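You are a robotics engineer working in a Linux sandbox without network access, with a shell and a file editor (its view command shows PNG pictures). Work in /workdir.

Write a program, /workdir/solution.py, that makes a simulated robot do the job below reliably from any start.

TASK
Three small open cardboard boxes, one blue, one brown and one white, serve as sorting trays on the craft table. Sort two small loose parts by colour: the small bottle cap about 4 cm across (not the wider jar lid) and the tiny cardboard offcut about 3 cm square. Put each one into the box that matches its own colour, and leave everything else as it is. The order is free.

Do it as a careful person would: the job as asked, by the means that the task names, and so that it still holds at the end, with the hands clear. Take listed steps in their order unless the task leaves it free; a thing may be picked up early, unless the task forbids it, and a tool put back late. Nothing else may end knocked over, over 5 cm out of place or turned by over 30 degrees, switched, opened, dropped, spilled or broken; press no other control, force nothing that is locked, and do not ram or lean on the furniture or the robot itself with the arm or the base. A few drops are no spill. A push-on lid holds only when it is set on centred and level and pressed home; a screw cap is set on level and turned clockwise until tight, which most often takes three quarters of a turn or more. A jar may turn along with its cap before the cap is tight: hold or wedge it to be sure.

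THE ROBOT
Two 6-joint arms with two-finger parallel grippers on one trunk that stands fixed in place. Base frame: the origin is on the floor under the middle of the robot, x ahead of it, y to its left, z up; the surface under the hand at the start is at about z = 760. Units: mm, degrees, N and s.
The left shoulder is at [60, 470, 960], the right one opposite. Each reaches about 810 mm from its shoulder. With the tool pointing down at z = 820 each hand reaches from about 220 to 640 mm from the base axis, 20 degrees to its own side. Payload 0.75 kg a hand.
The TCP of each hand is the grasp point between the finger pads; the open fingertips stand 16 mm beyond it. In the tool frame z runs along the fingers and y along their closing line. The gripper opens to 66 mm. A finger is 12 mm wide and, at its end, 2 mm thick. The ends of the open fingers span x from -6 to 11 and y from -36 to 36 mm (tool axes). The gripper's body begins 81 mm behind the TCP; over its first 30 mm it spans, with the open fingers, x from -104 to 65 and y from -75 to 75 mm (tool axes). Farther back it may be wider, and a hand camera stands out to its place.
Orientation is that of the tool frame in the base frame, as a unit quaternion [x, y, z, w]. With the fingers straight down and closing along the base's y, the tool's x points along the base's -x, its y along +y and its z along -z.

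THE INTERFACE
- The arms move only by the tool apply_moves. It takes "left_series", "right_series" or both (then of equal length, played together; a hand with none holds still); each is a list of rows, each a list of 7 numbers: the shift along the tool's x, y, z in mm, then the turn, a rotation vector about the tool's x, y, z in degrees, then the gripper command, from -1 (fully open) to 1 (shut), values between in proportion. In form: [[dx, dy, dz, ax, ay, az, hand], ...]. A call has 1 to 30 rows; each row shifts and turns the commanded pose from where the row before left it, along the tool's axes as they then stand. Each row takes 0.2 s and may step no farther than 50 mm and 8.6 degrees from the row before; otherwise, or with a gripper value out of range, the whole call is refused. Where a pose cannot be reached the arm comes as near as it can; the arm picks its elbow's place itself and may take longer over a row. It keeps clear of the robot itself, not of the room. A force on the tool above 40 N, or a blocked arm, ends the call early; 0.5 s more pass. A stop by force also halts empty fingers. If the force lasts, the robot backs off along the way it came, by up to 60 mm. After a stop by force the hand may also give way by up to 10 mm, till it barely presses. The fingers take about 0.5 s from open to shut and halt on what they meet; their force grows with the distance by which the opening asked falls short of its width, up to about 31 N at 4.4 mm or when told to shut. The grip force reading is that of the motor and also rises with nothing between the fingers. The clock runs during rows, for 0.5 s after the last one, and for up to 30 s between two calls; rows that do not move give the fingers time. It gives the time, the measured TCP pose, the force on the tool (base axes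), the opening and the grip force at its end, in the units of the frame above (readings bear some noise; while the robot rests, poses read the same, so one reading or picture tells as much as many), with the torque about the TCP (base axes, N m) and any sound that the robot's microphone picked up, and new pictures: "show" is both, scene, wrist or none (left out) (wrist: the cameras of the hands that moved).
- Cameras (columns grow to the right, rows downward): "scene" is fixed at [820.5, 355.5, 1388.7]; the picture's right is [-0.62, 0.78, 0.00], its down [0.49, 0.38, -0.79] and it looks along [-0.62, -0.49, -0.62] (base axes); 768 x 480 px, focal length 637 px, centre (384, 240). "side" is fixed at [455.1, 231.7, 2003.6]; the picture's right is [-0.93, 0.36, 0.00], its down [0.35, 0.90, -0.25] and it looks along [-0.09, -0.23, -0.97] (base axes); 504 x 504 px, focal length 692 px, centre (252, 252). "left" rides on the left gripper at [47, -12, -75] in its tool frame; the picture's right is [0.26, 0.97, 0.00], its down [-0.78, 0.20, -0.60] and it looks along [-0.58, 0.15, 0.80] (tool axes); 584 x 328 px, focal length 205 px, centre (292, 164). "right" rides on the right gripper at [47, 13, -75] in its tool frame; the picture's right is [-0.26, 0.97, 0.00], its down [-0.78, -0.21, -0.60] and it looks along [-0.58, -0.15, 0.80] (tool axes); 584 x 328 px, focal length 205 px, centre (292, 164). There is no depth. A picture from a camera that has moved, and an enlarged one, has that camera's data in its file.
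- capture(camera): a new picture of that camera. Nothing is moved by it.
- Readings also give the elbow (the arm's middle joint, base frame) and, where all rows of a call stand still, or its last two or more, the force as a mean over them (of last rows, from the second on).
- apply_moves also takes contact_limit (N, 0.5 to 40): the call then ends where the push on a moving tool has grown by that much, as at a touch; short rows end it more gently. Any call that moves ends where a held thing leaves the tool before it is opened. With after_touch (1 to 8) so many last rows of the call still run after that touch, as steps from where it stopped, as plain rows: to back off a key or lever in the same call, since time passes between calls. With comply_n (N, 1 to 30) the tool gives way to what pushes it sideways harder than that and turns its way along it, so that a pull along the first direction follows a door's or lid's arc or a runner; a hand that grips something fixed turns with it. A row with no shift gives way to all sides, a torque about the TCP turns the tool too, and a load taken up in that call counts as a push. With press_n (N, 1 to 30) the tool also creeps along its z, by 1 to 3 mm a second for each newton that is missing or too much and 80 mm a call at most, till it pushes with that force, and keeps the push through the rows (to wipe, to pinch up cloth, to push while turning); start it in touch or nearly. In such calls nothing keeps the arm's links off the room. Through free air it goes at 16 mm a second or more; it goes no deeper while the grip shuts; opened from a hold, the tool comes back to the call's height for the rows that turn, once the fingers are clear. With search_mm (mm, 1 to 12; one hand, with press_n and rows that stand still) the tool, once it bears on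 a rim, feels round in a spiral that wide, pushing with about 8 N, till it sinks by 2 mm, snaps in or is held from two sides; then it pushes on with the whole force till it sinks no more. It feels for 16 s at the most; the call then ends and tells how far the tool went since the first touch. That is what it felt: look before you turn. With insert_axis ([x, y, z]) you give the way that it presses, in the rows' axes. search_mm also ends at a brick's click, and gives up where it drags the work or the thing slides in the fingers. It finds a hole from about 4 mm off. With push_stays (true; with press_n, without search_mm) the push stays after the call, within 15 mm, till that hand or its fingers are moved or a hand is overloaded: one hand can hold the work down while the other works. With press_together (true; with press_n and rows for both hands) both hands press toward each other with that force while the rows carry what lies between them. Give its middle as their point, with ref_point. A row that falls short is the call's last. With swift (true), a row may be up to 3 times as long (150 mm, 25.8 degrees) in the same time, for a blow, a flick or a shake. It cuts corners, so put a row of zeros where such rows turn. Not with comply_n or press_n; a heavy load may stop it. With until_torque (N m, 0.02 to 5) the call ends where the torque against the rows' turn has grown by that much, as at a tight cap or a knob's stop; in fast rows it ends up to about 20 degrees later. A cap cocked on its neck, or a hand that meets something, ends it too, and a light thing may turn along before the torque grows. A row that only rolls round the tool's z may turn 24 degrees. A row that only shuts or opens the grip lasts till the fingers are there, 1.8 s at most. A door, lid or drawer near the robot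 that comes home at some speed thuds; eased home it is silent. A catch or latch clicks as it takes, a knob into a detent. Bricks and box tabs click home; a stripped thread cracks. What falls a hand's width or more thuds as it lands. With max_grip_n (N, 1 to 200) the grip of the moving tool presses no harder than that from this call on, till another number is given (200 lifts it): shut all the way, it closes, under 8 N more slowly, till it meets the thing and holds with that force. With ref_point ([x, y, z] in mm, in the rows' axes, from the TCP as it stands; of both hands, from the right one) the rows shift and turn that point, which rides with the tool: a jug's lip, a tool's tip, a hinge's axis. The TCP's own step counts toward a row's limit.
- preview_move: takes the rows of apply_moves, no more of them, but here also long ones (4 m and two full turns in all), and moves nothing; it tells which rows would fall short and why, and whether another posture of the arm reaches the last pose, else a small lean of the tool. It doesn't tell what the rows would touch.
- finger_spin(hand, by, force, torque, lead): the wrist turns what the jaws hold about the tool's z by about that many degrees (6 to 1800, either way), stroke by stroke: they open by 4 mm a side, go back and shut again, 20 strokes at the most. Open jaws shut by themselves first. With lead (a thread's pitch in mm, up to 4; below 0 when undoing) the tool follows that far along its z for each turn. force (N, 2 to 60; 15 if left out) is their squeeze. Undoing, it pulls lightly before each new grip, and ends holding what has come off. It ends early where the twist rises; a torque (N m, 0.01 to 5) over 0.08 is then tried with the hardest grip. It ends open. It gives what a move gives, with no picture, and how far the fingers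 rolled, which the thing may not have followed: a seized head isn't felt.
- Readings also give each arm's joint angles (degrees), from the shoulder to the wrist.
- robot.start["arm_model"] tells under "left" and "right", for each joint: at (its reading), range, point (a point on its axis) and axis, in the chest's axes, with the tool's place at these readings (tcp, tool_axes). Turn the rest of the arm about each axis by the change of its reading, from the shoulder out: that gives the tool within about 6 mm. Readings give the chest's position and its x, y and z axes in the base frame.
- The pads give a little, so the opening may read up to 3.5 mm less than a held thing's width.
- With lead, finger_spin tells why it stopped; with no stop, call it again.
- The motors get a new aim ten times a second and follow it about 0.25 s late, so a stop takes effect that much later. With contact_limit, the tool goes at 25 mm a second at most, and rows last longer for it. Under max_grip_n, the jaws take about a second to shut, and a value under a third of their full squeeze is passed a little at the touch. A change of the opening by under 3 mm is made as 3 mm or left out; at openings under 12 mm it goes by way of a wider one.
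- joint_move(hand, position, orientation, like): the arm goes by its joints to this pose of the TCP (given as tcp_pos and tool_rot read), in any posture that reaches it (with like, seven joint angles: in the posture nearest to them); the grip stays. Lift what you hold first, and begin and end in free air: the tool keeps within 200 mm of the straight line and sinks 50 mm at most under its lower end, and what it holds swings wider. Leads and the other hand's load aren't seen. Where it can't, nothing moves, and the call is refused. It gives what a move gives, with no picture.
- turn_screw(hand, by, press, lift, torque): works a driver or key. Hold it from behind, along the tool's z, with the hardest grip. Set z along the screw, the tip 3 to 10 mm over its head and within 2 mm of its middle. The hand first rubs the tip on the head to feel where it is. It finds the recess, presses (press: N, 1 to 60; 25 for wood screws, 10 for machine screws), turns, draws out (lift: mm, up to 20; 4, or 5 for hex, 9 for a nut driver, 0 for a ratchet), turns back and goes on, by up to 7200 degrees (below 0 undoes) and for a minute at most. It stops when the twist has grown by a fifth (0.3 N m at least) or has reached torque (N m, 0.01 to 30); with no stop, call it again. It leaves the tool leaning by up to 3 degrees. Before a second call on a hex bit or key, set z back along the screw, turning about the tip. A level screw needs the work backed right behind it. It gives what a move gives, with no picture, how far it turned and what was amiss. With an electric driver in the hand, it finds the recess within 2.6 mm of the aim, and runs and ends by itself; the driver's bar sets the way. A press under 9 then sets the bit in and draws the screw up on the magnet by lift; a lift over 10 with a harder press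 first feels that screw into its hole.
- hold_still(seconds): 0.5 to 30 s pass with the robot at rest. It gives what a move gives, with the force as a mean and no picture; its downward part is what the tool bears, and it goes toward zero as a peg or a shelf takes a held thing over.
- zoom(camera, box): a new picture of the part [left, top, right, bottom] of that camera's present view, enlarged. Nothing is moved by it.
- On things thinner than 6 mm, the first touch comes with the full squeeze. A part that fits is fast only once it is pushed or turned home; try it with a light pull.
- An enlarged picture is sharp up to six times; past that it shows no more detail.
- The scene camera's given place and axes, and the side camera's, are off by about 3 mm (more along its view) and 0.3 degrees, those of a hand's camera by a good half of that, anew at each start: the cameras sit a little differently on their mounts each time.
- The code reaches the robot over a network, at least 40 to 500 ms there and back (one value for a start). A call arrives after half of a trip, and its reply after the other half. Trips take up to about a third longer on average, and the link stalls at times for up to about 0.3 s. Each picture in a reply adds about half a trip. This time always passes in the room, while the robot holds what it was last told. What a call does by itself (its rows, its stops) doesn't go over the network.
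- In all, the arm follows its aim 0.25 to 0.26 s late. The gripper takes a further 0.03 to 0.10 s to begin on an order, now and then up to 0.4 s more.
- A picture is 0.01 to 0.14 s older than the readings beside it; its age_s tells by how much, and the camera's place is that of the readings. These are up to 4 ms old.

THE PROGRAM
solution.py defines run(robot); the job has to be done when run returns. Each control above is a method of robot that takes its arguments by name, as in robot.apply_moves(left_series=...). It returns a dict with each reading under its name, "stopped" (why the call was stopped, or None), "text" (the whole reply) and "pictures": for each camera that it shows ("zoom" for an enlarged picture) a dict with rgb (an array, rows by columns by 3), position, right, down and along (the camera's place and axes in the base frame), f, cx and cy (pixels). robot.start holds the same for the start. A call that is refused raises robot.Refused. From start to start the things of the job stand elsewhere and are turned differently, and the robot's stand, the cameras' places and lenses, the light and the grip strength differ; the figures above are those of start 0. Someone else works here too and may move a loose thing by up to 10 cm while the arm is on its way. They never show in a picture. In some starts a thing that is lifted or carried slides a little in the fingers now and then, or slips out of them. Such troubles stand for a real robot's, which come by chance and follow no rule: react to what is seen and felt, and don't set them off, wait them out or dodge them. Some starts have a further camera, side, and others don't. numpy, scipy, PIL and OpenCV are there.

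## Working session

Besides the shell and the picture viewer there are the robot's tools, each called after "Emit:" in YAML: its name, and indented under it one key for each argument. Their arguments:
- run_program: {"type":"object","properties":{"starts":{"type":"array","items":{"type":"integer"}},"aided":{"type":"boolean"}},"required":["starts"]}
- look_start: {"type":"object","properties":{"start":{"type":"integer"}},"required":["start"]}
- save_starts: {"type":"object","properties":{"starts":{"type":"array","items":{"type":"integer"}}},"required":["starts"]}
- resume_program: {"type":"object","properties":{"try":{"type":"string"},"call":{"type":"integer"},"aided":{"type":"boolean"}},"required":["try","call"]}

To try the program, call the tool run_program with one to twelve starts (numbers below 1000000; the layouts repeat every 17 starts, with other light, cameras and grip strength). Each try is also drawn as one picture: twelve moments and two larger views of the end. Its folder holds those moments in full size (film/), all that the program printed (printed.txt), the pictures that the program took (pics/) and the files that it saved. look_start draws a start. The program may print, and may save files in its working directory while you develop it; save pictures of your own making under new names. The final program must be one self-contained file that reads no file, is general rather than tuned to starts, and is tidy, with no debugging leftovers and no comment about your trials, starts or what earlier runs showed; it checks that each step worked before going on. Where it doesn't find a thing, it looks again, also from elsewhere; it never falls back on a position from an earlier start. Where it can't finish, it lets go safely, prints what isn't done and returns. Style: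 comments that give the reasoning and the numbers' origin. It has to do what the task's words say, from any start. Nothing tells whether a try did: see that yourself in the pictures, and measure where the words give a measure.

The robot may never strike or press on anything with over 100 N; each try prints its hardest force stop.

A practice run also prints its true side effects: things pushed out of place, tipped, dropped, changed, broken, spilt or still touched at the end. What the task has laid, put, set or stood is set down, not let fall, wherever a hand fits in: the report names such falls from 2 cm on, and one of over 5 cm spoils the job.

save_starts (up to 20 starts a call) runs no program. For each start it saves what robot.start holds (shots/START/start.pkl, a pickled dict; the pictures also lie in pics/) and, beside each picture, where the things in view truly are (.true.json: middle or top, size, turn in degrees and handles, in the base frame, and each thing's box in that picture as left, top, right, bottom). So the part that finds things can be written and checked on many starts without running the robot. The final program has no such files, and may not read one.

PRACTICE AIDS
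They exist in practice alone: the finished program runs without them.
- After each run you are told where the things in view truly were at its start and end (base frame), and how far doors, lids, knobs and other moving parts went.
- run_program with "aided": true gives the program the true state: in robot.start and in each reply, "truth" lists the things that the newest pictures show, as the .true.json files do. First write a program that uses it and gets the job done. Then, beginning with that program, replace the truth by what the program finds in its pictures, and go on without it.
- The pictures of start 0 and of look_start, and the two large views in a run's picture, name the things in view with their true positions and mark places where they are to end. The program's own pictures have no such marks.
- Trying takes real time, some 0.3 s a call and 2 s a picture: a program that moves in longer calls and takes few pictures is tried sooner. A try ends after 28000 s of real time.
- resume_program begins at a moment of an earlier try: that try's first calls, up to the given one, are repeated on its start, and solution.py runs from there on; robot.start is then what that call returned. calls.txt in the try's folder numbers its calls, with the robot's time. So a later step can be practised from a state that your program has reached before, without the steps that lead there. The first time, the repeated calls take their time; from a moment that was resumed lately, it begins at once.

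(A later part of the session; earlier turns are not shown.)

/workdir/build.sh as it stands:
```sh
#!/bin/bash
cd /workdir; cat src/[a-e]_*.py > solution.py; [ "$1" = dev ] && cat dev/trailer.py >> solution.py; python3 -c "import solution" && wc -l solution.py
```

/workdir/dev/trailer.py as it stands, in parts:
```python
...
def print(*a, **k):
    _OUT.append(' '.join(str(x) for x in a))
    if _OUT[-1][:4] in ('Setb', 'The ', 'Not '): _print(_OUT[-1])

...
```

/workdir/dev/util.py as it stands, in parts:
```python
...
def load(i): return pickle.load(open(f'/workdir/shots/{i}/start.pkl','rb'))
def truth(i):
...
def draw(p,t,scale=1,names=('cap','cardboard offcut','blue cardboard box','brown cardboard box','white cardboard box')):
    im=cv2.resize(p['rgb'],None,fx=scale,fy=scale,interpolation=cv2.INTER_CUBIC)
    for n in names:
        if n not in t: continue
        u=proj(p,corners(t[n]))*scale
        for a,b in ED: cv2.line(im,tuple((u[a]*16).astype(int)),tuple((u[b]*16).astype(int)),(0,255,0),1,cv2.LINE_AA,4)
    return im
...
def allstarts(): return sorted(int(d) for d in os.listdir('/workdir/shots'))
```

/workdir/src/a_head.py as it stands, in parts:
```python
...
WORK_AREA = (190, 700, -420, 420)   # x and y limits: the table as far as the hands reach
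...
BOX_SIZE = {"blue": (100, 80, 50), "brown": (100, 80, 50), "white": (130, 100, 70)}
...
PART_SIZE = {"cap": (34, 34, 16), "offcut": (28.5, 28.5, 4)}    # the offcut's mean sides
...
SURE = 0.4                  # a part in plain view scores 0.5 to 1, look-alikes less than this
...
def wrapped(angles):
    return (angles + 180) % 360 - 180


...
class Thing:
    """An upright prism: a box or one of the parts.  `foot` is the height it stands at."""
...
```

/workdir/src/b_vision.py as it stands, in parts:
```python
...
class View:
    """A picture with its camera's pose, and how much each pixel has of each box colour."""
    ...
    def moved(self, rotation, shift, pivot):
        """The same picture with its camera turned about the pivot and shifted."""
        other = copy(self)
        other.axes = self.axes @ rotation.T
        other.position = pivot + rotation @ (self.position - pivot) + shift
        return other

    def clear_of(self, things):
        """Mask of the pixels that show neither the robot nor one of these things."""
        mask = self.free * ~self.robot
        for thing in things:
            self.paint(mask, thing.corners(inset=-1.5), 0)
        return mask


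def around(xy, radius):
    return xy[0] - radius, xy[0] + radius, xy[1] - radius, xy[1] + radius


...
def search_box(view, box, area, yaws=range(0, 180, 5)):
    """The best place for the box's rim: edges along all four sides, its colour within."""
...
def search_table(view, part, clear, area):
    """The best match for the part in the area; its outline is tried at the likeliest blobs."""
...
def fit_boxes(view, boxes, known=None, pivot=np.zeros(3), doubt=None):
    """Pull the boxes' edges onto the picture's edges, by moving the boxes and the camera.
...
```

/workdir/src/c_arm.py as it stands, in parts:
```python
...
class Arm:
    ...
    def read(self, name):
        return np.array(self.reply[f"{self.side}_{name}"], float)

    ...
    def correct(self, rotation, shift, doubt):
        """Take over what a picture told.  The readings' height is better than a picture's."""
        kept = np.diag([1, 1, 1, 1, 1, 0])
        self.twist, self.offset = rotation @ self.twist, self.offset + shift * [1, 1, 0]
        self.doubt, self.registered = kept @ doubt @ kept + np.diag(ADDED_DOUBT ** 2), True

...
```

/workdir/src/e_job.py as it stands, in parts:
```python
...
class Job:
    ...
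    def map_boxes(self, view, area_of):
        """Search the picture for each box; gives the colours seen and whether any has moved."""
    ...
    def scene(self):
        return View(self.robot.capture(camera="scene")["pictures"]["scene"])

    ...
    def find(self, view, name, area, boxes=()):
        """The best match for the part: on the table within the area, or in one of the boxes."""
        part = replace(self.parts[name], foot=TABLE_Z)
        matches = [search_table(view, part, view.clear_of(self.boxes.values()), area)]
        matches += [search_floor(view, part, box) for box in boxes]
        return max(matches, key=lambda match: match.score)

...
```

```bash
cd /workdir && cat src/e_job.py; cat dev/trailer.py; cat dev/util.py dev/t3.py dev/sheet.py; ls; ls runs shots
```

```text
# ---------------------------------------------------------------------------- the job

HAND_OVER_COST = 15     # passing a part by way of the table is worth this much in a plan
MOST_SETBACKS = 8       # for each part


class Job:
    def __init__(self, robot):
        self.robot = robot
        self.arms = [Arm(robot, side) for side in SHOULDER]
        self.boxes = {}         # by colour, where they were last seen
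        self.parts = {name: Thing(name, colour, PART_SIZE[name]) for name, colour in PART_COLOUR.items()}
        self.sorted = set()     # names of the parts that have been seen in their boxes
        self.setbacks = dict.fromkeys(self.parts, 0)
        self.mistaken = []      # places where the scene camera saw a part and a hand's saw none
        self.current = None     # name of the part that is being worked on

    def obstacles(self, name):
        others = [part for part in self.parts.values() if part.name != name and part.score > SURE]
        return [*self.boxes.values(), *others]

    def other(self, arm):
        return self.arms[arm is self.arms[0]]

    def holder(self):
        return next((arm for arm in self.arms if arm.load is not None), None)

    # ------------------------------------------------------------------------ finding

    def map_boxes(self, view, area_of):
        """Search the picture for each box; gives the colours seen and whether any has moved."""
        seen, moved = set(), False
        for colour, size in BOX_SIZE.items():
            old = self.boxes.get(colour)
            box = search_box(view, Thing("box", colour, size), area_of(old))
            if box.score < 0.35 or (box := fit_boxes(view, [box])[0][0]).score < 0.55:
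                continue
            seen.add(colour)
            # Within the scene camera's own error, the place that a hand refined is the better.
            if old is None or np.linalg.norm(box.xy - old.xy) > 12 or abs(wrapped(2 * (box.yaw - old.yaw))) > 12:
                self.boxes[colour], moved = box, True
        return seen, moved

    def scene(self):
        return View(self.robot.capture(camera="scene")["pictures"]["scene"])

    def watch_boxes(self):
        """Check with the scene camera whether someone has moved a box, by 10 cm at most."""
        return self.map_boxes(self.scene(), lambda old: around(old.xy, 120) if old else WORK_AREA)

    def survey(self):
        """With both hands out of the way, map the boxes; gives the likeliest place of each part."""
        for arm in self.arms:
            arm.park()
        view = self.scene()
        self.map_boxes(view, lambda old: WORK_AREA)
        guesses = {name: self.find(view, name, WORK_AREA) for name in self.parts}
        return {name: guess for name, guess in guesses.items() if guess.score > 0.1
                and all(np.linalg.norm(guess.xy - xy) > 10 for xy in self.mistaken)}

    def look(self, arm):
        """Take a hand picture and correct the arm's pose and the map from the boxes in it.

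        Gives the picture and the colours of the boxes that it shows where they were expected.
        """
        view, pivot = arm.view(), arm.reading()[0] + arm.offset
        radius, turns = (20, np.arange(-4, 5, 2)) if arm.registered else (45, np.arange(-12, 13, 3))
        found = [search_box(view, box, around(box.xy, radius), box.yaw + turns) for box in self.boxes.values()]
        found = [box for box in found if box.score > 0.2]
        while found:
            fitted, rotation, shift, doubt = fit_boxes(view, found, self.boxes, pivot, arm.doubt)
            scores = [box.score for box in fitted]
            if min(scores) > 0.55:
                arm.correct(rotation, shift, doubt)
                self.boxes.update({box.colour: box for box in fitted})
                return view.moved(rotation, shift, pivot), {box.colour for box in fitted}
            del found[np.argmin(scores)]
        return view, set()

    def find(self, view, name, area, boxes=()):
        """The best match for the part: on the table within the area, or in one of the boxes."""
        part = replace(self.parts[name], foot=TABLE_Z)
        matches = [search_table(view, part, view.clear_of(self.boxes.values()), area)]
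        matches += [search_floor(view, part, box) for box in boxes]
        return max(matches, key=lambda match: match.score)

    def look_at(self, arm, xy):
        self.other(arm).park()
        arm.travel(plan_look(arm, xy).required(f"look at {np.round(xy)}").pose)
        return self.look(arm)

    def search(self, name, guess):
        """Look for the part and its box from above, with the hands' cameras.

        Likely places come first: where the part last was or is guessed to be, then behind
        and in the boxes, which the scene camera cannot see, then the rest of the table.
        """
        colour, last = PART_COLOUR[name], self.parts[name].xy
        eye = np.array(self.robot.start["pictures"]["scene"]["position"][:2])
        spots = [box.xy + 80 * (box.xy - eye) / np.linalg.norm(box.xy - eye) for box in self.boxes.values()]
        spots += [box.xy for box in self.boxes.values()]
        if last is not None:
            spots = sorted([last, *spots], key=lambda xy: np.linalg.norm(xy - last))
        if guess:
            spots.insert(0 if last is None else 2, guess.xy)
        spots += [np.array(xy[::-1], float) for xy in product((-80, -240, 80, 240), (300, 400, 500, 600))]
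        part = guess if guess and guess.score > SURE else None
        for xy in spots:
            if part and colour in self.boxes:
                break
            arm = min(self.arms, key=lambda arm: plan_look(arm, xy).cost)
            if plan_look(arm, xy).pose is None:
                continue
            view, seen = self.look_at(arm, xy)
            if colour not in self.boxes:
                self.map_boxes(view, lambda old: around(old.xy, 5) if old else around(xy, 150))
            match = self.find(view, name, around(xy, 150), [self.boxes[key] for key in seen])
            if match.score > SURE:
                part = match
        if not part or colour not in self.boxes:
            self.setbacks[name] += 3        # a third search of the whole table is not worth it
            raise Setback(f"the {name if not part else colour + ' box'} is nowhere to be seen")
        self.parts[name] = part

    def sight(self, arm, name, radius):
        """Find the part anew in the hand's picture, within the radius of where it was."""
        view, old = self.look(arm)[0], self.parts[name]
        box = box_around(old, self.boxes.values())
        part = self.find(view, name, around(old.xy, radius), [box] if box else [])
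        if part.score < SURE:
            raise Setback(f"the {name} is not where it was seen")
        self.parts[name] = part
        return part

    def is_home(self, name):
        part = self.parts[name]
        return part.foot > TABLE_Z and self.boxes[part.colour].outside(part.xy) < 0

    # ------------------------------------------------------------------------ handling

    def grasp_plan(self, arm, name):
        return plan_grasp(arm, self.parts[name], self.obstacles(name))

    def release_plan(self, arm, name, load):
        return plan_release(arm, load, self.boxes[PART_COLOUR[name]], list(self.boxes.values()))

    def choose_arm(self, name):
        """The arm that does best at both ends, or else can pass the part on to the other."""
        part = self.parts[name]
        upright = load_of(part, Pose(part.point(part.foot + 2), np.array([part.yaw, 0, 0])), part.size[0])
        release = {arm: self.release_plan(arm, name, upright).cost for arm in self.arms}
        return min(self.arms, key=lambda arm: self.grasp_plan(arm, name).cost
                   + min(release[arm], release[self.other(arm)] + HAND_OVER_COST, 100))

    def pick(self, arm, name):
        """Come down on the part in stages, with a look at each; pinch it and lift it."""
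        self.other(arm).park()
        if not arm.registered:
            self.look_at(arm, min((box.xy for box in self.boxes.values()), key=lambda xy: plan_look(arm, xy).cost))
        plan = self.grasp_plan(arm, name).required(f"grasp the {name}")
        for _ in range(4):
            arm.travel(plan.pose.raised_to(CRUISE_Z))
            try:
                part = self.sight(arm, name, 130)
            except Setback:
                self.mistaken.append(self.parts[name].xy)
                raise
            plan = self.grasp_plan(arm, name).required(f"grasp the {name}")
            if arm.is_over(plan.pose):
                break
        else:
            raise Setback(f"the hand does not line up with the {name}")
        arm.open_to(plan.opening)
        goal = plan.pose
        for height in (65, 25):
            arm.settle(goal.raised_to(part.foot + height), step=12)
            if self.watch_boxes()[1]:
                raise Setback("a box has been moved")
            again = self.sight(arm, name, 130)
            if np.linalg.norm(again.xy - part.xy) > 8:
                raise Setback(f"the {name} has been moved")
            goal, part = Pose(goal.tip + [*(again.xy - part.xy), 0], goal.angles), again
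        touched = arm.lower(goal, beyond=0 if name == "cap" else 8)
        height = arm.pose.tip[2] - goal.tip[2]
        if height > 10:
            raise Setback(f"the fingers met something beside the {name}")
        if touched and name == "offcut":
            part = replace(part, foot=part.foot + height)
        arm.shut()
        if not arm.is_holding():
            arm.open_to(plan.opening)
            raise Setback(f"the fingers missed the {name}")
        arm.load = load_of(part, arm.pose, arm.read("width"))
        arm.rise()
        self.check_grip(arm, name)

    def check_grip(self, arm, name):
        if not arm.is_holding():
            raise Setback(f"the {name} has slipped out")

    def set_down(self, arm, name, goal):
        """Lower the part until it stands, let go of it and back out."""
        touched = arm.lower(goal, beyond=10)
        self.check_grip(arm, name)
        if not touched or arm.pose.tip[2] > goal.tip[2] + 15:
            raise Setback(f"the {name} did not come down where it should")
        self.parts[name] = replace(self.parts[name], xy=arm.pose.place(arm.load).mean(axis=0)[:2], score=0.0)
        arm.open_to(arm.read("width") + RELEASE_SPARE)
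        arm.rise()
        arm.open_to(FULL_OPENING)

    def lay_aside(self, arm, name):
        """Put the part down on a free patch of table between the arms, where both can grasp it."""
        def plans(xy):
            part = replace(self.parts[name], xy=np.array(xy, float), yaw=0.0, foot=TABLE_Z)
            return [plan_grasp(each, part, self.obstacles(name)) for each in (arm, self.other(arm))]

        options = map(plans, product((340, 380, 420), range(-120, 121, 40)))
        goal = min(options, key=lambda pair: pair[0].cost + pair[1].cost)[0].required(f"lay the {name} aside").pose
        arm.travel(goal.raised_to(CRUISE_Z))
        hang = goal.tip[2] - goal.place(arm.load)[:, 2].min()
        self.set_down(arm, name, goal.raised_to(TABLE_Z + max(hang, 0)))

    def deliver(self, arm, name):
        """Line up over the box, once high and once just above its rim; set the part in and check."""
        colour, low = PART_COLOUR[name], False
        plan = self.release_plan(arm, name, arm.load)
        for _ in range(8):
            if plan.cost > HAND_OVER_COST and plan.cost > HAND_OVER_COST + self.release_plan(self.other(arm), name, arm.load).cost:
                return self.lay_aside(arm, name)
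            goal = plan.required(f"reach into the {colour} box").pose
            if low:
                arm.settle(goal.raised_to(goal.tip[2] + BOX_SIZE[colour][2] + 10), step=8)
            else:
                arm.travel(goal.raised_to(CRUISE_Z))
            self.check_grip(arm, name)
            if colour not in self.watch_boxes()[0] | self.look(arm)[1]:
                self.survey()
                raise Setback(f"the {colour} box is not under the hand")
            plan = self.release_plan(arm, name, arm.load)
            lined_up = plan.pose is not None and arm.is_over(plan.pose)
            if lined_up and low:
                break
            low = lined_up
        else:
            raise Setback(f"the hand does not line up with the {colour} box")
        arm.settle(plan.pose.raised_to(arm.pose.tip[2] - 4), tolerance=2)
        self.set_down(arm, name, plan.pose)
        view, seen = self.look(arm)
        found = search_floor(view, self.parts[name], self.boxes[colour])
        if colour in seen and found.score > SURE:
            self.parts[name] = found
            self.sorted.add(name)

    # ------------------------------------------------------------------------ the course of it

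    def step(self):
        """Work on the part in hand, or else on one that is still to do; tell whether there was one."""
        arm = self.holder()
        if arm is None:
            guesses = self.survey()
            for name, guess in guesses.items():
                if guess.score > SURE:      # in plain view on the table, whatever was thought
                    self.parts[name] = guess
                    self.sorted.discard(name)
            pending = [name for name in self.parts if name not in self.sorted and self.setbacks[name] < MOST_SETBACKS]
            if not pending:
                return False
            name = self.current = name_to_do = min(pending, key=lambda name: self.setbacks[name] // 3)
            self.search(name, guesses.get(name))
            if self.is_home(name):
                self.sorted.add(name)
                return True
            arm = self.choose_arm(name)
            self.pick(arm, name)
        if self.setbacks[self.current] < MOST_SETBACKS:
            self.deliver(arm, self.current)
        else:
            self.lay_aside(arm, self.current)
        return True

    def recover(self):
        """After a setback: get the hands clear, and note it if the part is no longer held."""
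        if self.current:
            self.setbacks[self.current] += 1
        for arm in self.arms:
            if arm.pose.tip[2] < CRUISE_Z + 12:
                arm.failed.append(arm.pose.angles)
            arm.rise()
            if arm.load is not None and not arm.is_holding():
                self.parts[self.current] = replace(self.parts[self.current], xy=arm.pose.tip[:2], score=0.0)
                arm.load = None
            if arm.load is None and arm.grip > -1:
                arm.open_to(FULL_OPENING)

    def finish(self):
        for arm in self.arms:
            if arm.load is not None:
                arm.lower(arm.pose.raised_to(TABLE_Z))
                arm.open_to(arm.read("width") + RELEASE_SPARE)
            arm.park()


def run(robot):
    job = Job(robot)

    def attempt(action):
        try:
            return action()
        except (Setback, robot.Refused) as setback:
            print(f"Setback: {setback}")
            return None

    for _ in range(4 * MOST_SETBACKS):
        worked = attempt(job.step)
        if worked is None:
            attempt(job.recover)
        elif not worked:
            break
    attempt(job.finish)
    for name, colour in PART_COLOUR.items():
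        print(f"The {name} is in the {colour} box." if name in job.sorted
              else f"Not done: the {name} has not been seen in the {colour} box.")


# ======== DEV ONLY
import pickle as _pk, time as _time, traceback as _tb
np.set_printoptions(precision=1, suppress=True, linewidth=200)
_LOG = []
_OUT = []
_print = print
def print(*a, **k):
    _OUT.append(' '.join(str(x) for x in a))
    if _OUT[-1][:4] in ('Setb', 'The ', 'Not '): _print(_OUT[-1])

def _f(t):
    if isinstance(t, Thing): return f"{t.name[:3]}/{t.colour[:2]} {t.xy} {t.yaw:.1f} s{t.score:.2f}"
    if isinstance(t, Pose): return f"{t.tip}{t.angles}"
    if isinstance(t, Plan): return f"plan {_f(t.pose)} o{t.opening:.0f} c{t.cost:.1f}"
    if isinstance(t, Arm): return t.side
    if isinstance(t, View): return 'view'
    return str(t)[:100]
class _Proxy:
    def __init__(s, r): s._r = r; s.start = r.start; s.Refused = r.Refused; s.n = 0; _LOG.append(('start', {}, r.start))
    def __getattr__(s, n):
        f = getattr(s._r, n)
        def g(**k):
            r = f(**k); s.n += 1; _LOG.append((n, k, r))
            if r.get('stopped'): print('   STOP', s.n, r['stopped'])
            for kk in r:
                if 'sound' in kk or 'heard' in kk: print('   SOUND', kk, str(r[kk]))
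            return r
        return g
def _wrap(cls, name, after):
    f = getattr(cls, name) if cls else globals()[name]
    def g(*a, **k):
        t0 = _time.time(); r = f(*a, **k); after(r, _time.time() - t0, *a); return r
    if cls: setattr(cls, name, g)
    else: globals()[name] = g
def _mv(r, dt, s, goal, *a):
    print(f"  mv#{s.robot.n} {s.side[0]} {_f(goal)} err {s.pose.tip-goal.tip}{s.pose.angles-goal.angles} lead {s.lead()} F {s.read('wrist_force')} w{s.read('width')}")
_wrap(Arm, 'move', _mv)
_wrap(Arm, 'lower', lambda r, dt, s, g: print('LOWER', r, _f(s.pose), 'goal', _f(g)))
_wrap(Arm, 'shut', lambda r, dt, s: print('SHUT', s.read('width'), s.read('finger_force'), _f(s.pose)))
_wrap(Arm, 'open_to', lambda r, dt, s, g: print('OPEN', round(g, 1), s.read('width')))
def _lk(r, dt, s, arm, *a):
    r, seen = r
    _LOG.append(('view', dict(n=arm.robot.n, side=arm.side, position=r.position, axes=r.axes, boxes={k: vars(b) for k, b in s.boxes.items()}, free=r.free > 0, load=arm.load, pose=vars(arm.pose)), None))
    print(f"LOOK#{arm.robot.n} {turn_vector(arm.twist)} {arm.offset} sd{np.sqrt(np.diag(arm.doubt))[:3]}", [_f(s.boxes[c]) for c in seen], f'{dt:.1f}s')
_wrap(Job, 'look', _lk)
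_wrap(Job, 'survey', lambda r, dt, s, *a: print('SURVEY', [_f(t) for t in [*s.boxes.values(), *r.values()]], f'{dt:.1f}s'))
_wrap(Job, 'watch_boxes', lambda r, dt, s: print('WATCH', r, [_f(t) for t in s.boxes.values()] if r[1] else '', f'{dt:.1f}s'))
for _n in ('search_table', 'search_floor', 'plan_grasp', 'plan_release'):
    _wrap(None, _n, lambda r, dt, *a, _n=_n: print(_n, _f(a[0]), _f(r), f'{dt:.1f}s'))
_run = run
def run(robot):
    try:
        _run(_Proxy(robot))
    finally:
        _pk.dump(_LOG, open('log.pkl', 'wb')); open('dev.txt', 'w').write('\n'.join(_OUT) + '\n')
import pickle,json,numpy as np,cv2
def load(i): return pickle.load(open(f'/workdir/shots/{i}/start.pkl','rb'))
def truth(i):
    out={}
    for c in ['scene','side','left','right']:
        try: t=json.load(open(f'/workdir/shots/{i}/pics/000_{c}.true.json'))
        except Exception: continue
        for o in t['things']:
            n=o['name']
            if n=='lid': n='cap' if o['size'][0]<50 else 'jarlid'
            out[n]=o
    return out
def proj(p,X):
    d=np.asarray(X,float)-p['position']
    z=d@p['along']
    return np.stack([p['cx']+p['f']*(d@p['right'])/z,p['cy']+p['f']*(d@p['down'])/z],-1)
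def corners(o):
    c=np.array(o['centre']);s=np.array(o['size'])/2;a=np.radians(o['yaw'])
    R=np.array([[np.cos(a),-np.sin(a),0],[np.sin(a),np.cos(a),0],[0,0,1]])
    return np.array([c+R@(s*[i,j,k]) for k in(-1,1) for i,j in((-1,-1),(1,-1),(1,1),(-1,1))])
ED=[(0,1),(1,2),(2,3),(3,0),(4,5),(5,6),(6,7),(7,4),(0,4),(1,5),(2,6),(3,7)]
def draw(p,t,scale=1,names=('cap','cardboard offcut','blue cardboard box','brown cardboard box','white cardboard box')):
    im=cv2.resize(p['rgb'],None,fx=scale,fy=scale,interpolation=cv2.INTER_CUBIC)
    for n in names:
        if n not in t: continue
        u=proj(p,corners(t[n]))*scale
        for a,b in ED: cv2.line(im,tuple((u[a]*16).astype(int)),tuple((u[b]*16).astype(int)),(0,255,0),1,cv2.LINE_AA,4)
    return im
def rect(p,x0,x1,y0,y1,z,s,img=None):
    X,Y=np.meshgrid(np.arange(x0,x1,s),np.arange(y1,y0,-s))
    u=proj(p,np.stack([X,Y,np.full_like(X,z,dtype=float)],-1)).astype(np.float32)-0.5
    return cv2.remap(p['rgb'] if img is None else img,u[...,0],u[...,1],cv2.INTER_LINEAR)
import os
def allstarts(): return sorted(int(d) for d in os.listdir('/workdir/shots'))
import sys,time; sys.path.insert(0,'dev')
from util import *
cv2.setNumThreads(1)
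exec(open('src/a_head.py').read()+open('src/b_vision.py').read())
N={'blue':'blue cardboard box','brown':'brown cardboard box','white':'white cardboard box','cap':'cap','offcut':'cardboard offcut'}
cam=sys.argv[1]
st=[int(a) for a in sys.argv[2:]] or allstarts()
def one(i):
    s=load(i); t=truth(i); t0=time.time()
    v=View(s['pictures'][cam])
    out=f'{i:4d}'; S={}
    boxes=[]
    for c in BOX_SIZE:
        b=search_box(v,Thing('box',c,BOX_SIZE[c]),WORK_AREA)
        if b.score<0.1: out+=f' {c[:2]} none {b.score:.2f}     ! '; continue
        b2=fit_boxes(v,[b])[2][0]
        boxes.append(b2)
        e=np.linalg.norm(b2.xy-t[N[c]]['centre'][:2]); ey=(b2.yaw-t[N[c]]['yaw']+90)%180-90
        bad=e>18 or abs(ey)>4
        if not bad: S[c]=b.score; S[c+'fit']=b2.score
        out+=f' {c[:2]} {b.score:.2f} {b2.score:.2f} {e:3.0f} {ey:3.0f}{"!" if bad else " "}'
    for n,c in (('cap','blue'),('offcut','brown')):
        b=search_part(v,Thing(n,c,PART_SIZE[n]),v.colour[c],v.clear_of(boxes),WORK_AREA)
        e=np.linalg.norm(b.xy-t[N[n]]['centre'][:2]) if b.xy is not None else 999; ey=(b.yaw-t[N[n]]['yaw']+45)%90-45
        if e<=18: S[n]=b.score
        out+=f' | {b.score:.2f} {e:3.0f}{"!" if e>18 else " "}'+(f'{ey:3.0f}' if n=='offcut' else '')
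    return out+f' {time.time()-t0:.1f}',S
from multiprocessing import Pool
R=Pool(2).map(one,st)
for o,S in R:
    if '!' in o or len(st)<10: print(o)
for k in R[0][1]:
    print(k,np.round(np.percentile([S[k] for o,S in R if k in S],[0,3,10,50,100]),2))
import sys,glob,cv2,numpy as np,os
d=sys.argv[1]; names=sys.argv[3:] 
fs=[f for f in sorted(glob.glob(d+'/pics/*.png')) if ('left' in f or 'right' in f) and not os.path.basename(f).startswith('000')]
if names: fs=[f for f in fs if os.path.basename(f)[:3] in names]
ims=[]
for f in fs:
    im=cv2.imread(f); im=cv2.resize(im,(584,328)); cv2.putText(im,os.path.basename(f),(5,20),0,0.6,(0,255,0),2); ims.append(im)
while len(ims)%3: ims.append(ims[0]*0)
cv2.imwrite(sys.argv[2],np.vstack([np.hstack(ims[i:i+3]) for i in range(0,len(ims),3)]))
build.sh
dev
pics
runs
shots
solution.py
src
src_v1
start0
runs:
003_start20
004_start19
007_start2
007_start9
008_start0
008_start1
008_start14
008_start3
008_start4
008_start8

shots:
0
1
10
100
1003
101
102
103
104
105
106
107
108
109
11
110
111
112
113
114
115
116
117
118
119
12
120
121
122
123
124
125
126
127
128
129
13
130
131
132
133
134
135
136
137
138
139
14
15
16
17
18
19
2
20
2009
21
22
23
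24
25
26
27
28
29
3
30
3014
31
32
33
4
5
6
7
8
9
```

```bash
cd /workdir && cat > dev/t3.py <<'EOF'
import sys,time; sys.path.insert(0,'dev')
from util import *
cv2.setNumThreads(1)
exec(open('src/a_head.py').read()+open('src/b_vision.py').read())
N={'blue':'blue cardboard box','brown':'brown cardboard box','white':'white cardboard box','cap':'cap','offcut':'cardboard offcut'}
cam=sys.argv[1]
st=[int(a) for a in sys.argv[2:]] or allstarts()
def one(i):
    s=load(i); t=truth(i); t0=time.time()
    v=View(s['pictures'][cam])
    out=f'{i:4d}'; S={}
    boxes=[]
    for c in BOX_SIZE:
        b=search_box(v,Thing('box',c,BOX_SIZE[c]),WORK_AREA)
        if b.score<0.1: out+=f' {c[:2]} none {b.score:.2f}     ! '; continue
        b2=fit_boxes(v,[b])[0][0]
        e=np.linalg.norm(b2.xy-t[N[c]]['centre'][:2]); ey=(b2.yaw-t[N[c]]['yaw']+90)%180-90
        bad=e>18 or abs(ey)>4
        acc=b.score>=0.35 and b2.score>=0.55
        if acc: boxes.append(b2)
        if not bad: S[c]=b.score; S[c+'fit']=b2.score
        out+=f' {c[:2]} {b.score:.2f} {b2.score:.2f} {e:3.0f} {ey:3.0f}{"!" if bad else " "}{"" if acc else "!M"}'
    for n,c in (('cap','blue'),('offcut','brown')):
        b=search_table(v,Thing(n,c,PART_SIZE[n]),v.clear_of(boxes),WORK_AREA)
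        e=np.linalg.norm(b.xy-t[N[n]]['centre'][:2]) if b.xy is not None else 999; ey=(b.yaw-t[N[n]]['yaw']+45)%90-45
        if e<=18: S[n]=b.score
        out+=f' | {b.score:.2f} {e:3.0f}{"!" if e>18 or b.score<SURE else " "}'+(f'{ey:3.0f}' if n=='offcut' else '')
    return out+f' {time.time()-t0:.1f}',S
from multiprocessing import Pool
R=Pool(2).map(one,st)
for o,S in R:
    if '!' in o or len(st)<10: print(o)
for k in R[0][1]:
    print(k,np.round(np.percentile([S[k] for o,S in R if k in S],[0,3,10,50,100]),2))
EOF
time python3 dev/t3.py scene
```

```text
   3 bl 0.89 0.91   2   0  br 0.86 0.88   2  -1  wh 0.91 1.00   1  -0  | 0.81   2  | 0.15   5! -2 4.6
   4 bl 0.89 0.91   5   1  br 0.86 0.88   5  -0  wh 0.45 0.25 597   1!!M | 0.75   4  | 0.69   4  -2 4.8
   6 bl 0.91 0.94   2   0  br 0.86 0.88   2   0  wh 0.16 0.38 632   0!!M | 0.82   4  | 0.74   3  -1 3.7
  13 bl 0.82 0.88  13   0  br 0.82 0.69  16  -0  wh 0.56 0.57  21 -88! | 0.70  12  | 0.78  14  -1 3.9
  16 bl 0.87 0.94   1   0  br 0.84 0.91   2   1  wh 0.33 0.41 694   1!!M | 0.78   2  | 0.74   1  -2 3.1
  20 bl 0.79 0.91   4   1  br 0.79 1.00   5   0  wh 0.86 0.78   3   0  | 0.69   4  | 0.39   5! -2 3.5
  26 bl 0.89 0.91   8   0  br 0.85 0.97  10   0  wh 0.85 1.00   7   0  | 0.75   8  | 0.26  12!-12 4.2
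  31 bl 0.90 0.91   2  -1  br 0.86 0.88   2  -0  wh 0.88 0.89   3  -1  | 0.78   3  | 0.21   2!  0 4.1
 105 bl 0.89 0.84   2   0  br 0.85 0.79   3   1  wh 0.91 0.81   2  -0  | 0.82   1  | 0.16 523!  4 4.4
 107 bl 0.70 0.72   2   0  br 0.84 1.00   2  -0  wh 0.22 0.31 597  56!!M | 0.80   2  | 0.74   2  -6 3.7
 116 bl 0.91 1.00   4  -0  br 0.89 0.84   5   0  wh 0.88 1.00   3  -0  | 0.70   3  | 0.39 569!  0 3.3
 122 bl 0.80 0.97   6   0  br 0.84 0.97   5   0  wh 0.77 1.00   7  -0  | 0.74   7  | 0.34   5! -2 3.5
 136 bl 0.88 0.78   7   0  br 0.85 0.75   8  -0  wh 0.39 0.44 396  -9!!M | 0.82   7  | 0.72  10  -4 3.3
blue [0.7  0.79 0.81 0.87 0.92]
bluefit [0.61 0.79 0.84 0.91 1.  ]
brown [0.72 0.75 0.8  0.85 0.91]
brownfit [0.66 0.69 0.77 0.9  1.  ]
white [0.36 0.57 0.71 0.83 0.91]
whitefit [0.56 0.71 0.75 0.88 1.  ]
cap [0.44 0.56 0.62 0.73 0.82]
offcut [0.15 0.28 0.63 0.74 0.79]
real	2m32.274s
user	4m50.301s
sys	0m1.137s
```

```bash
cd /workdir && cat > dev/t11.py <<'EOF'
import sys; sys.path.insert(0,'dev')
from util import *
exec(open('src/a_head.py').read()+open('src/b_vision.py').read())
ims=[]
for i in [int(a) for a in sys.argv[1:]]:
    s=load(i); t=truth(i); p=s['pictures']['scene']; v=View(p)
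    im=draw(p,t,1,names=('white cardboard box',))
    cv2.putText(im,str(i),(5,20),0,0.6,(0,255,0),2)
    ims.append(im)
    print(i,t.get('white cardboard box'))
while len(ims)%2: ims.append(ims[0]*0)
cv2.imwrite('/tmp/o.png',np.vstack([np.hstack(ims[i:i+2]) for i in range(0,len(ims),2)])[...,::-1])
EOF
python3 dev/t11.py 4 6 13 16 107 136
```

```text
4 {'name': 'white cardboard box', 'centre': [470.0, -300.0, 795.0], 'size': [130.0, 100.0, 70.0], 'yaw': -90.0, 'tilt': 0, 'foot_top_z': [760.0, 830.0], 'box': [151, 126, 259, 207]}
6 {'name': 'white cardboard box', 'centre': [470.0, -300.0, 795.0], 'size': [130.0, 100.0, 70.0], 'yaw': -90.0, 'tilt': 0, 'foot_top_z': [760.0, 830.0], 'box': [221, 132, 262, 194]}
13 {'name': 'white cardboard box', 'centre': [470.0, -300.0, 795.0], 'size': [130.0, 100.0, 70.0], 'yaw': -90.0, 'tilt': 0, 'foot_top_z': [760.0, 830.0], 'box': [198, 100, 280, 166]}
16 {'name': 'white cardboard box', 'centre': [470.0, -300.0, 795.0], 'size': [130.0, 100.0, 70.0], 'yaw': -90.0, 'tilt': 0, 'foot_top_z': [760.0, 830.0], 'box': [171, 100, 284, 191]}
107 {'name': 'white cardboard box', 'centre': [420.0, -150.0, 795.0], 'size': [130.0, 100.0, 70.0], 'yaw': -90.0, 'tilt': 0, 'foot_top_z': [760.0, 830.0], 'box': [200, 71, 305, 164]}
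136 {'name': 'white cardboard box', 'centre': [470.0, -300.0, 795.0], 'size': [130.0, 100.0, 70.0], 'yaw': -90.0, 'tilt': 0, 'foot_top_z': [760.0, 830.0], 'box': [226, 125, 288, 200]}
```

View /tmp/o.png

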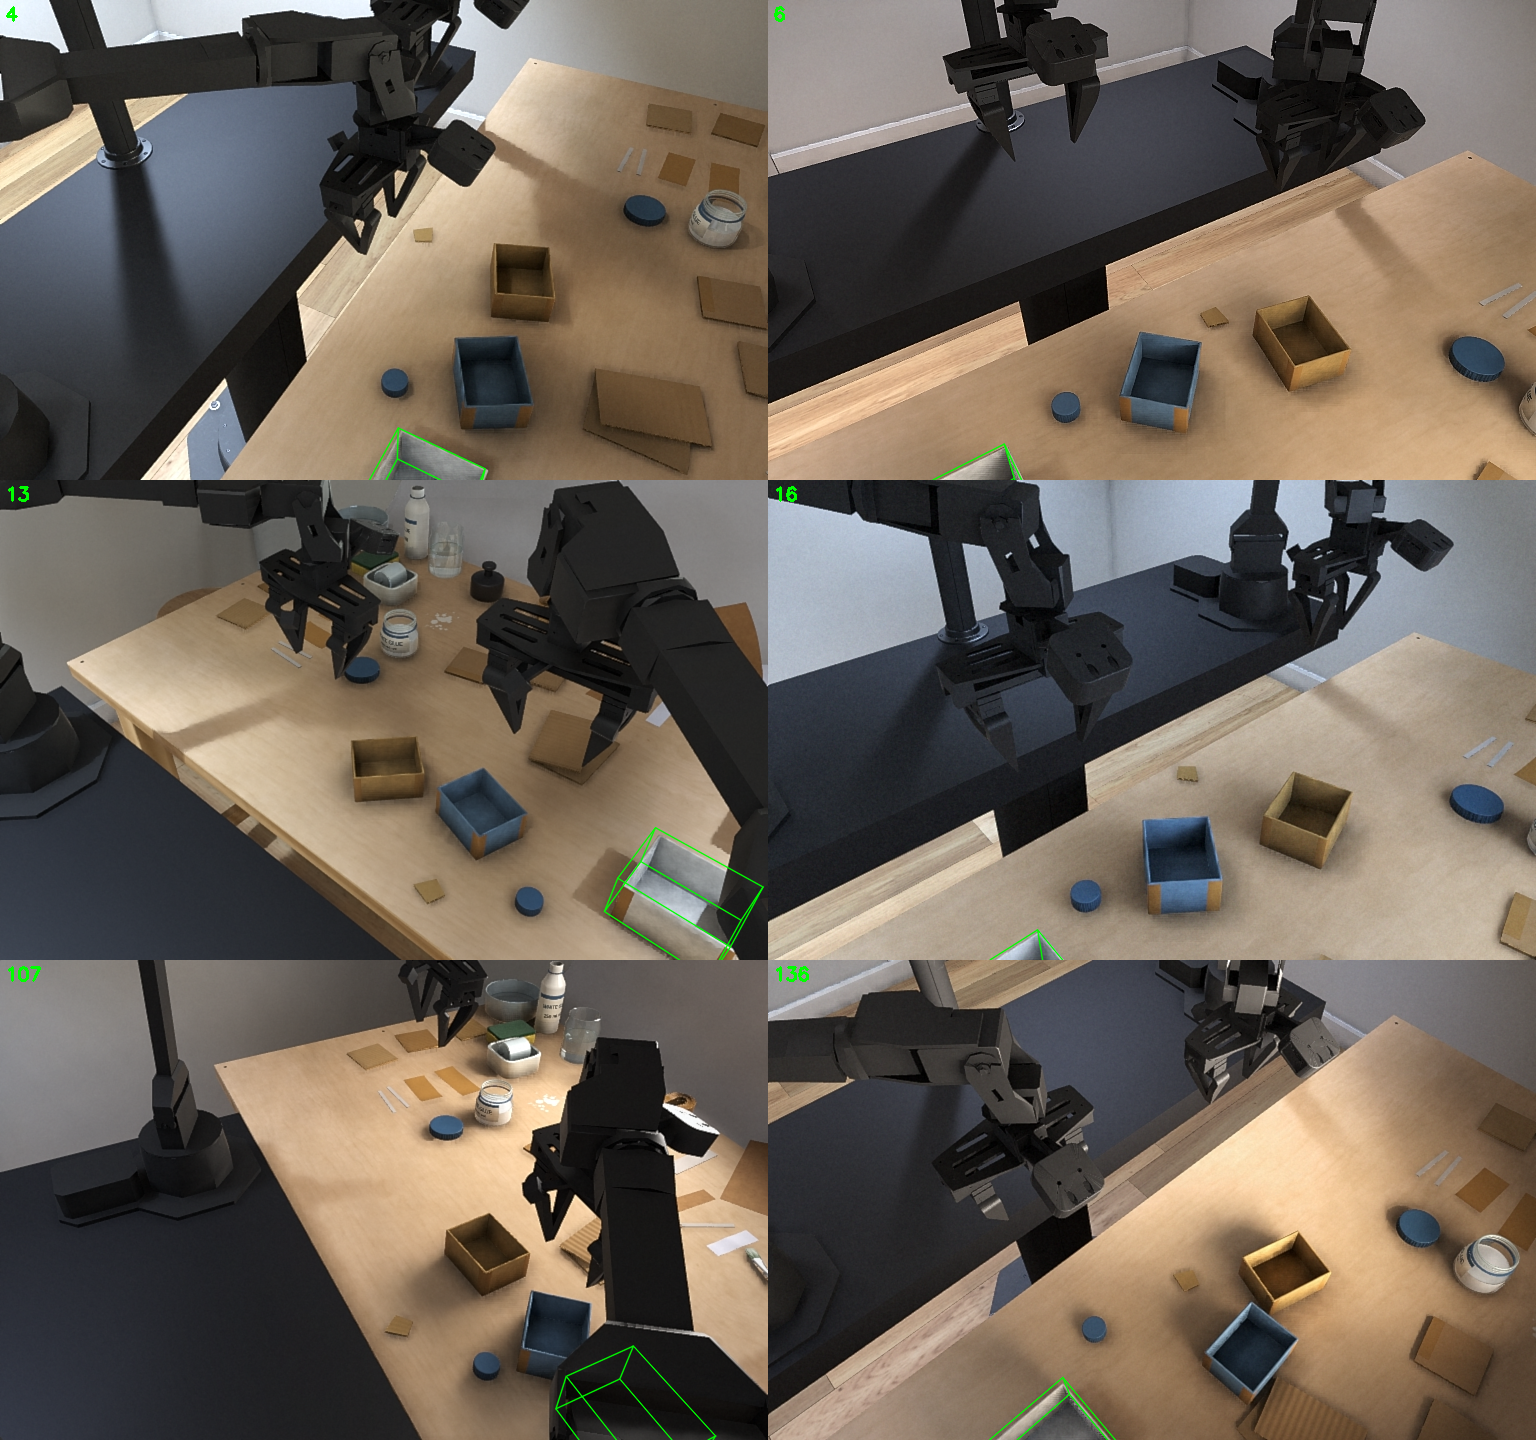

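```bash
cd /workdir && python3 - <<'EOF'
p='src/e_job.py'; s=open(p).read()
old=s[s.index('    def map_boxes'):s.index('    def scene')]
new='''    def map_boxes(self, view, areas):
        """Search the picture for boxes, each in its area; gives those seen and those newly placed."""
        seen, placed = set(), set()
        for colour, area in areas.items():
            box = search_box(view, Thing("box", colour, BOX_SIZE[colour]), area)
            if box.score < 0.35 or (box := fit_boxes(view, [box])[0][0]).score < BOX_FIT:
                continue
            seen.add(colour)
            # Within the scene camera's own error, the place that a hand refined is the better.
            old = self.boxes.get(colour)
            if old is None or np.linalg.norm(box.xy - old.xy) > 12 or abs(wrapped(2 * (box.yaw - old.yaw))) > 12:
                self.boxes[colour] = box
                placed.add(colour)
        return seen, placed

'''
s=s.replace(old,new)
s=s.replace('''        return self.map_boxes(self.scene(), lambda old: around(old.xy, 120) if old else WORK_AREA)''',
'''        return self.map_boxes(self.scene(), {colour: around(box.xy, 120) for colour, box in self.boxes.items()})''')
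s=s.replace('''        self.map_boxes(view, lambda old: WORK_AREA)''','''        self.map_boxes(view, dict.fromkeys(BOX_SIZE, WORK_AREA))''')
old=s[s.index('        while found:'):s.index('    def find(')]
new='''        while found:
            fitted, rotation, shift, doubt = fit_boxes(view, found, self.boxes, pivot, arm.doubt)
            scores = [box.score for box in fitted]
            if min(scores) > BOX_FIT:
                arm.correct(rotation, shift, doubt)
                self.boxes.update({box.colour: box for box in fitted})
                view = view.moved(rotation, shift, pivot)
                break
            del found[np.argmin(scores)]
        unmapped = {colour: around(pivot, 200) for colour in BOX_SIZE if colour not in self.boxes}
        return view, {box.colour for box in found} | self.map_boxes(view, unmapped)[0]

'''
s=s.replace(old,new)
s=s.replace('''            if colour not in self.boxes:
                self.map_boxes(view, lambda old: around(old.xy, 5) if old else around(xy, 150))
''','')
s=s.replace("name = self.current = name_to_do = min(","name = self.current = min(")
s=s.replace('''MOST_SETBACKS = 8       # for each part
''','''MOST_SETBACKS = 8       # for each part
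BOX_FIT = 0.55          # a box in view has 0.6 to 1 of its edges in place, a false one under 0.45
''')
s=s.replace("Gives the picture and the colours of the boxes that it shows where they were expected.","Gives the picture and the colours of the boxes that it shows, be they known or new.")
open(p,'w').write(s)
EOF
./build.sh dev
```

```text
1142 solution.py
```

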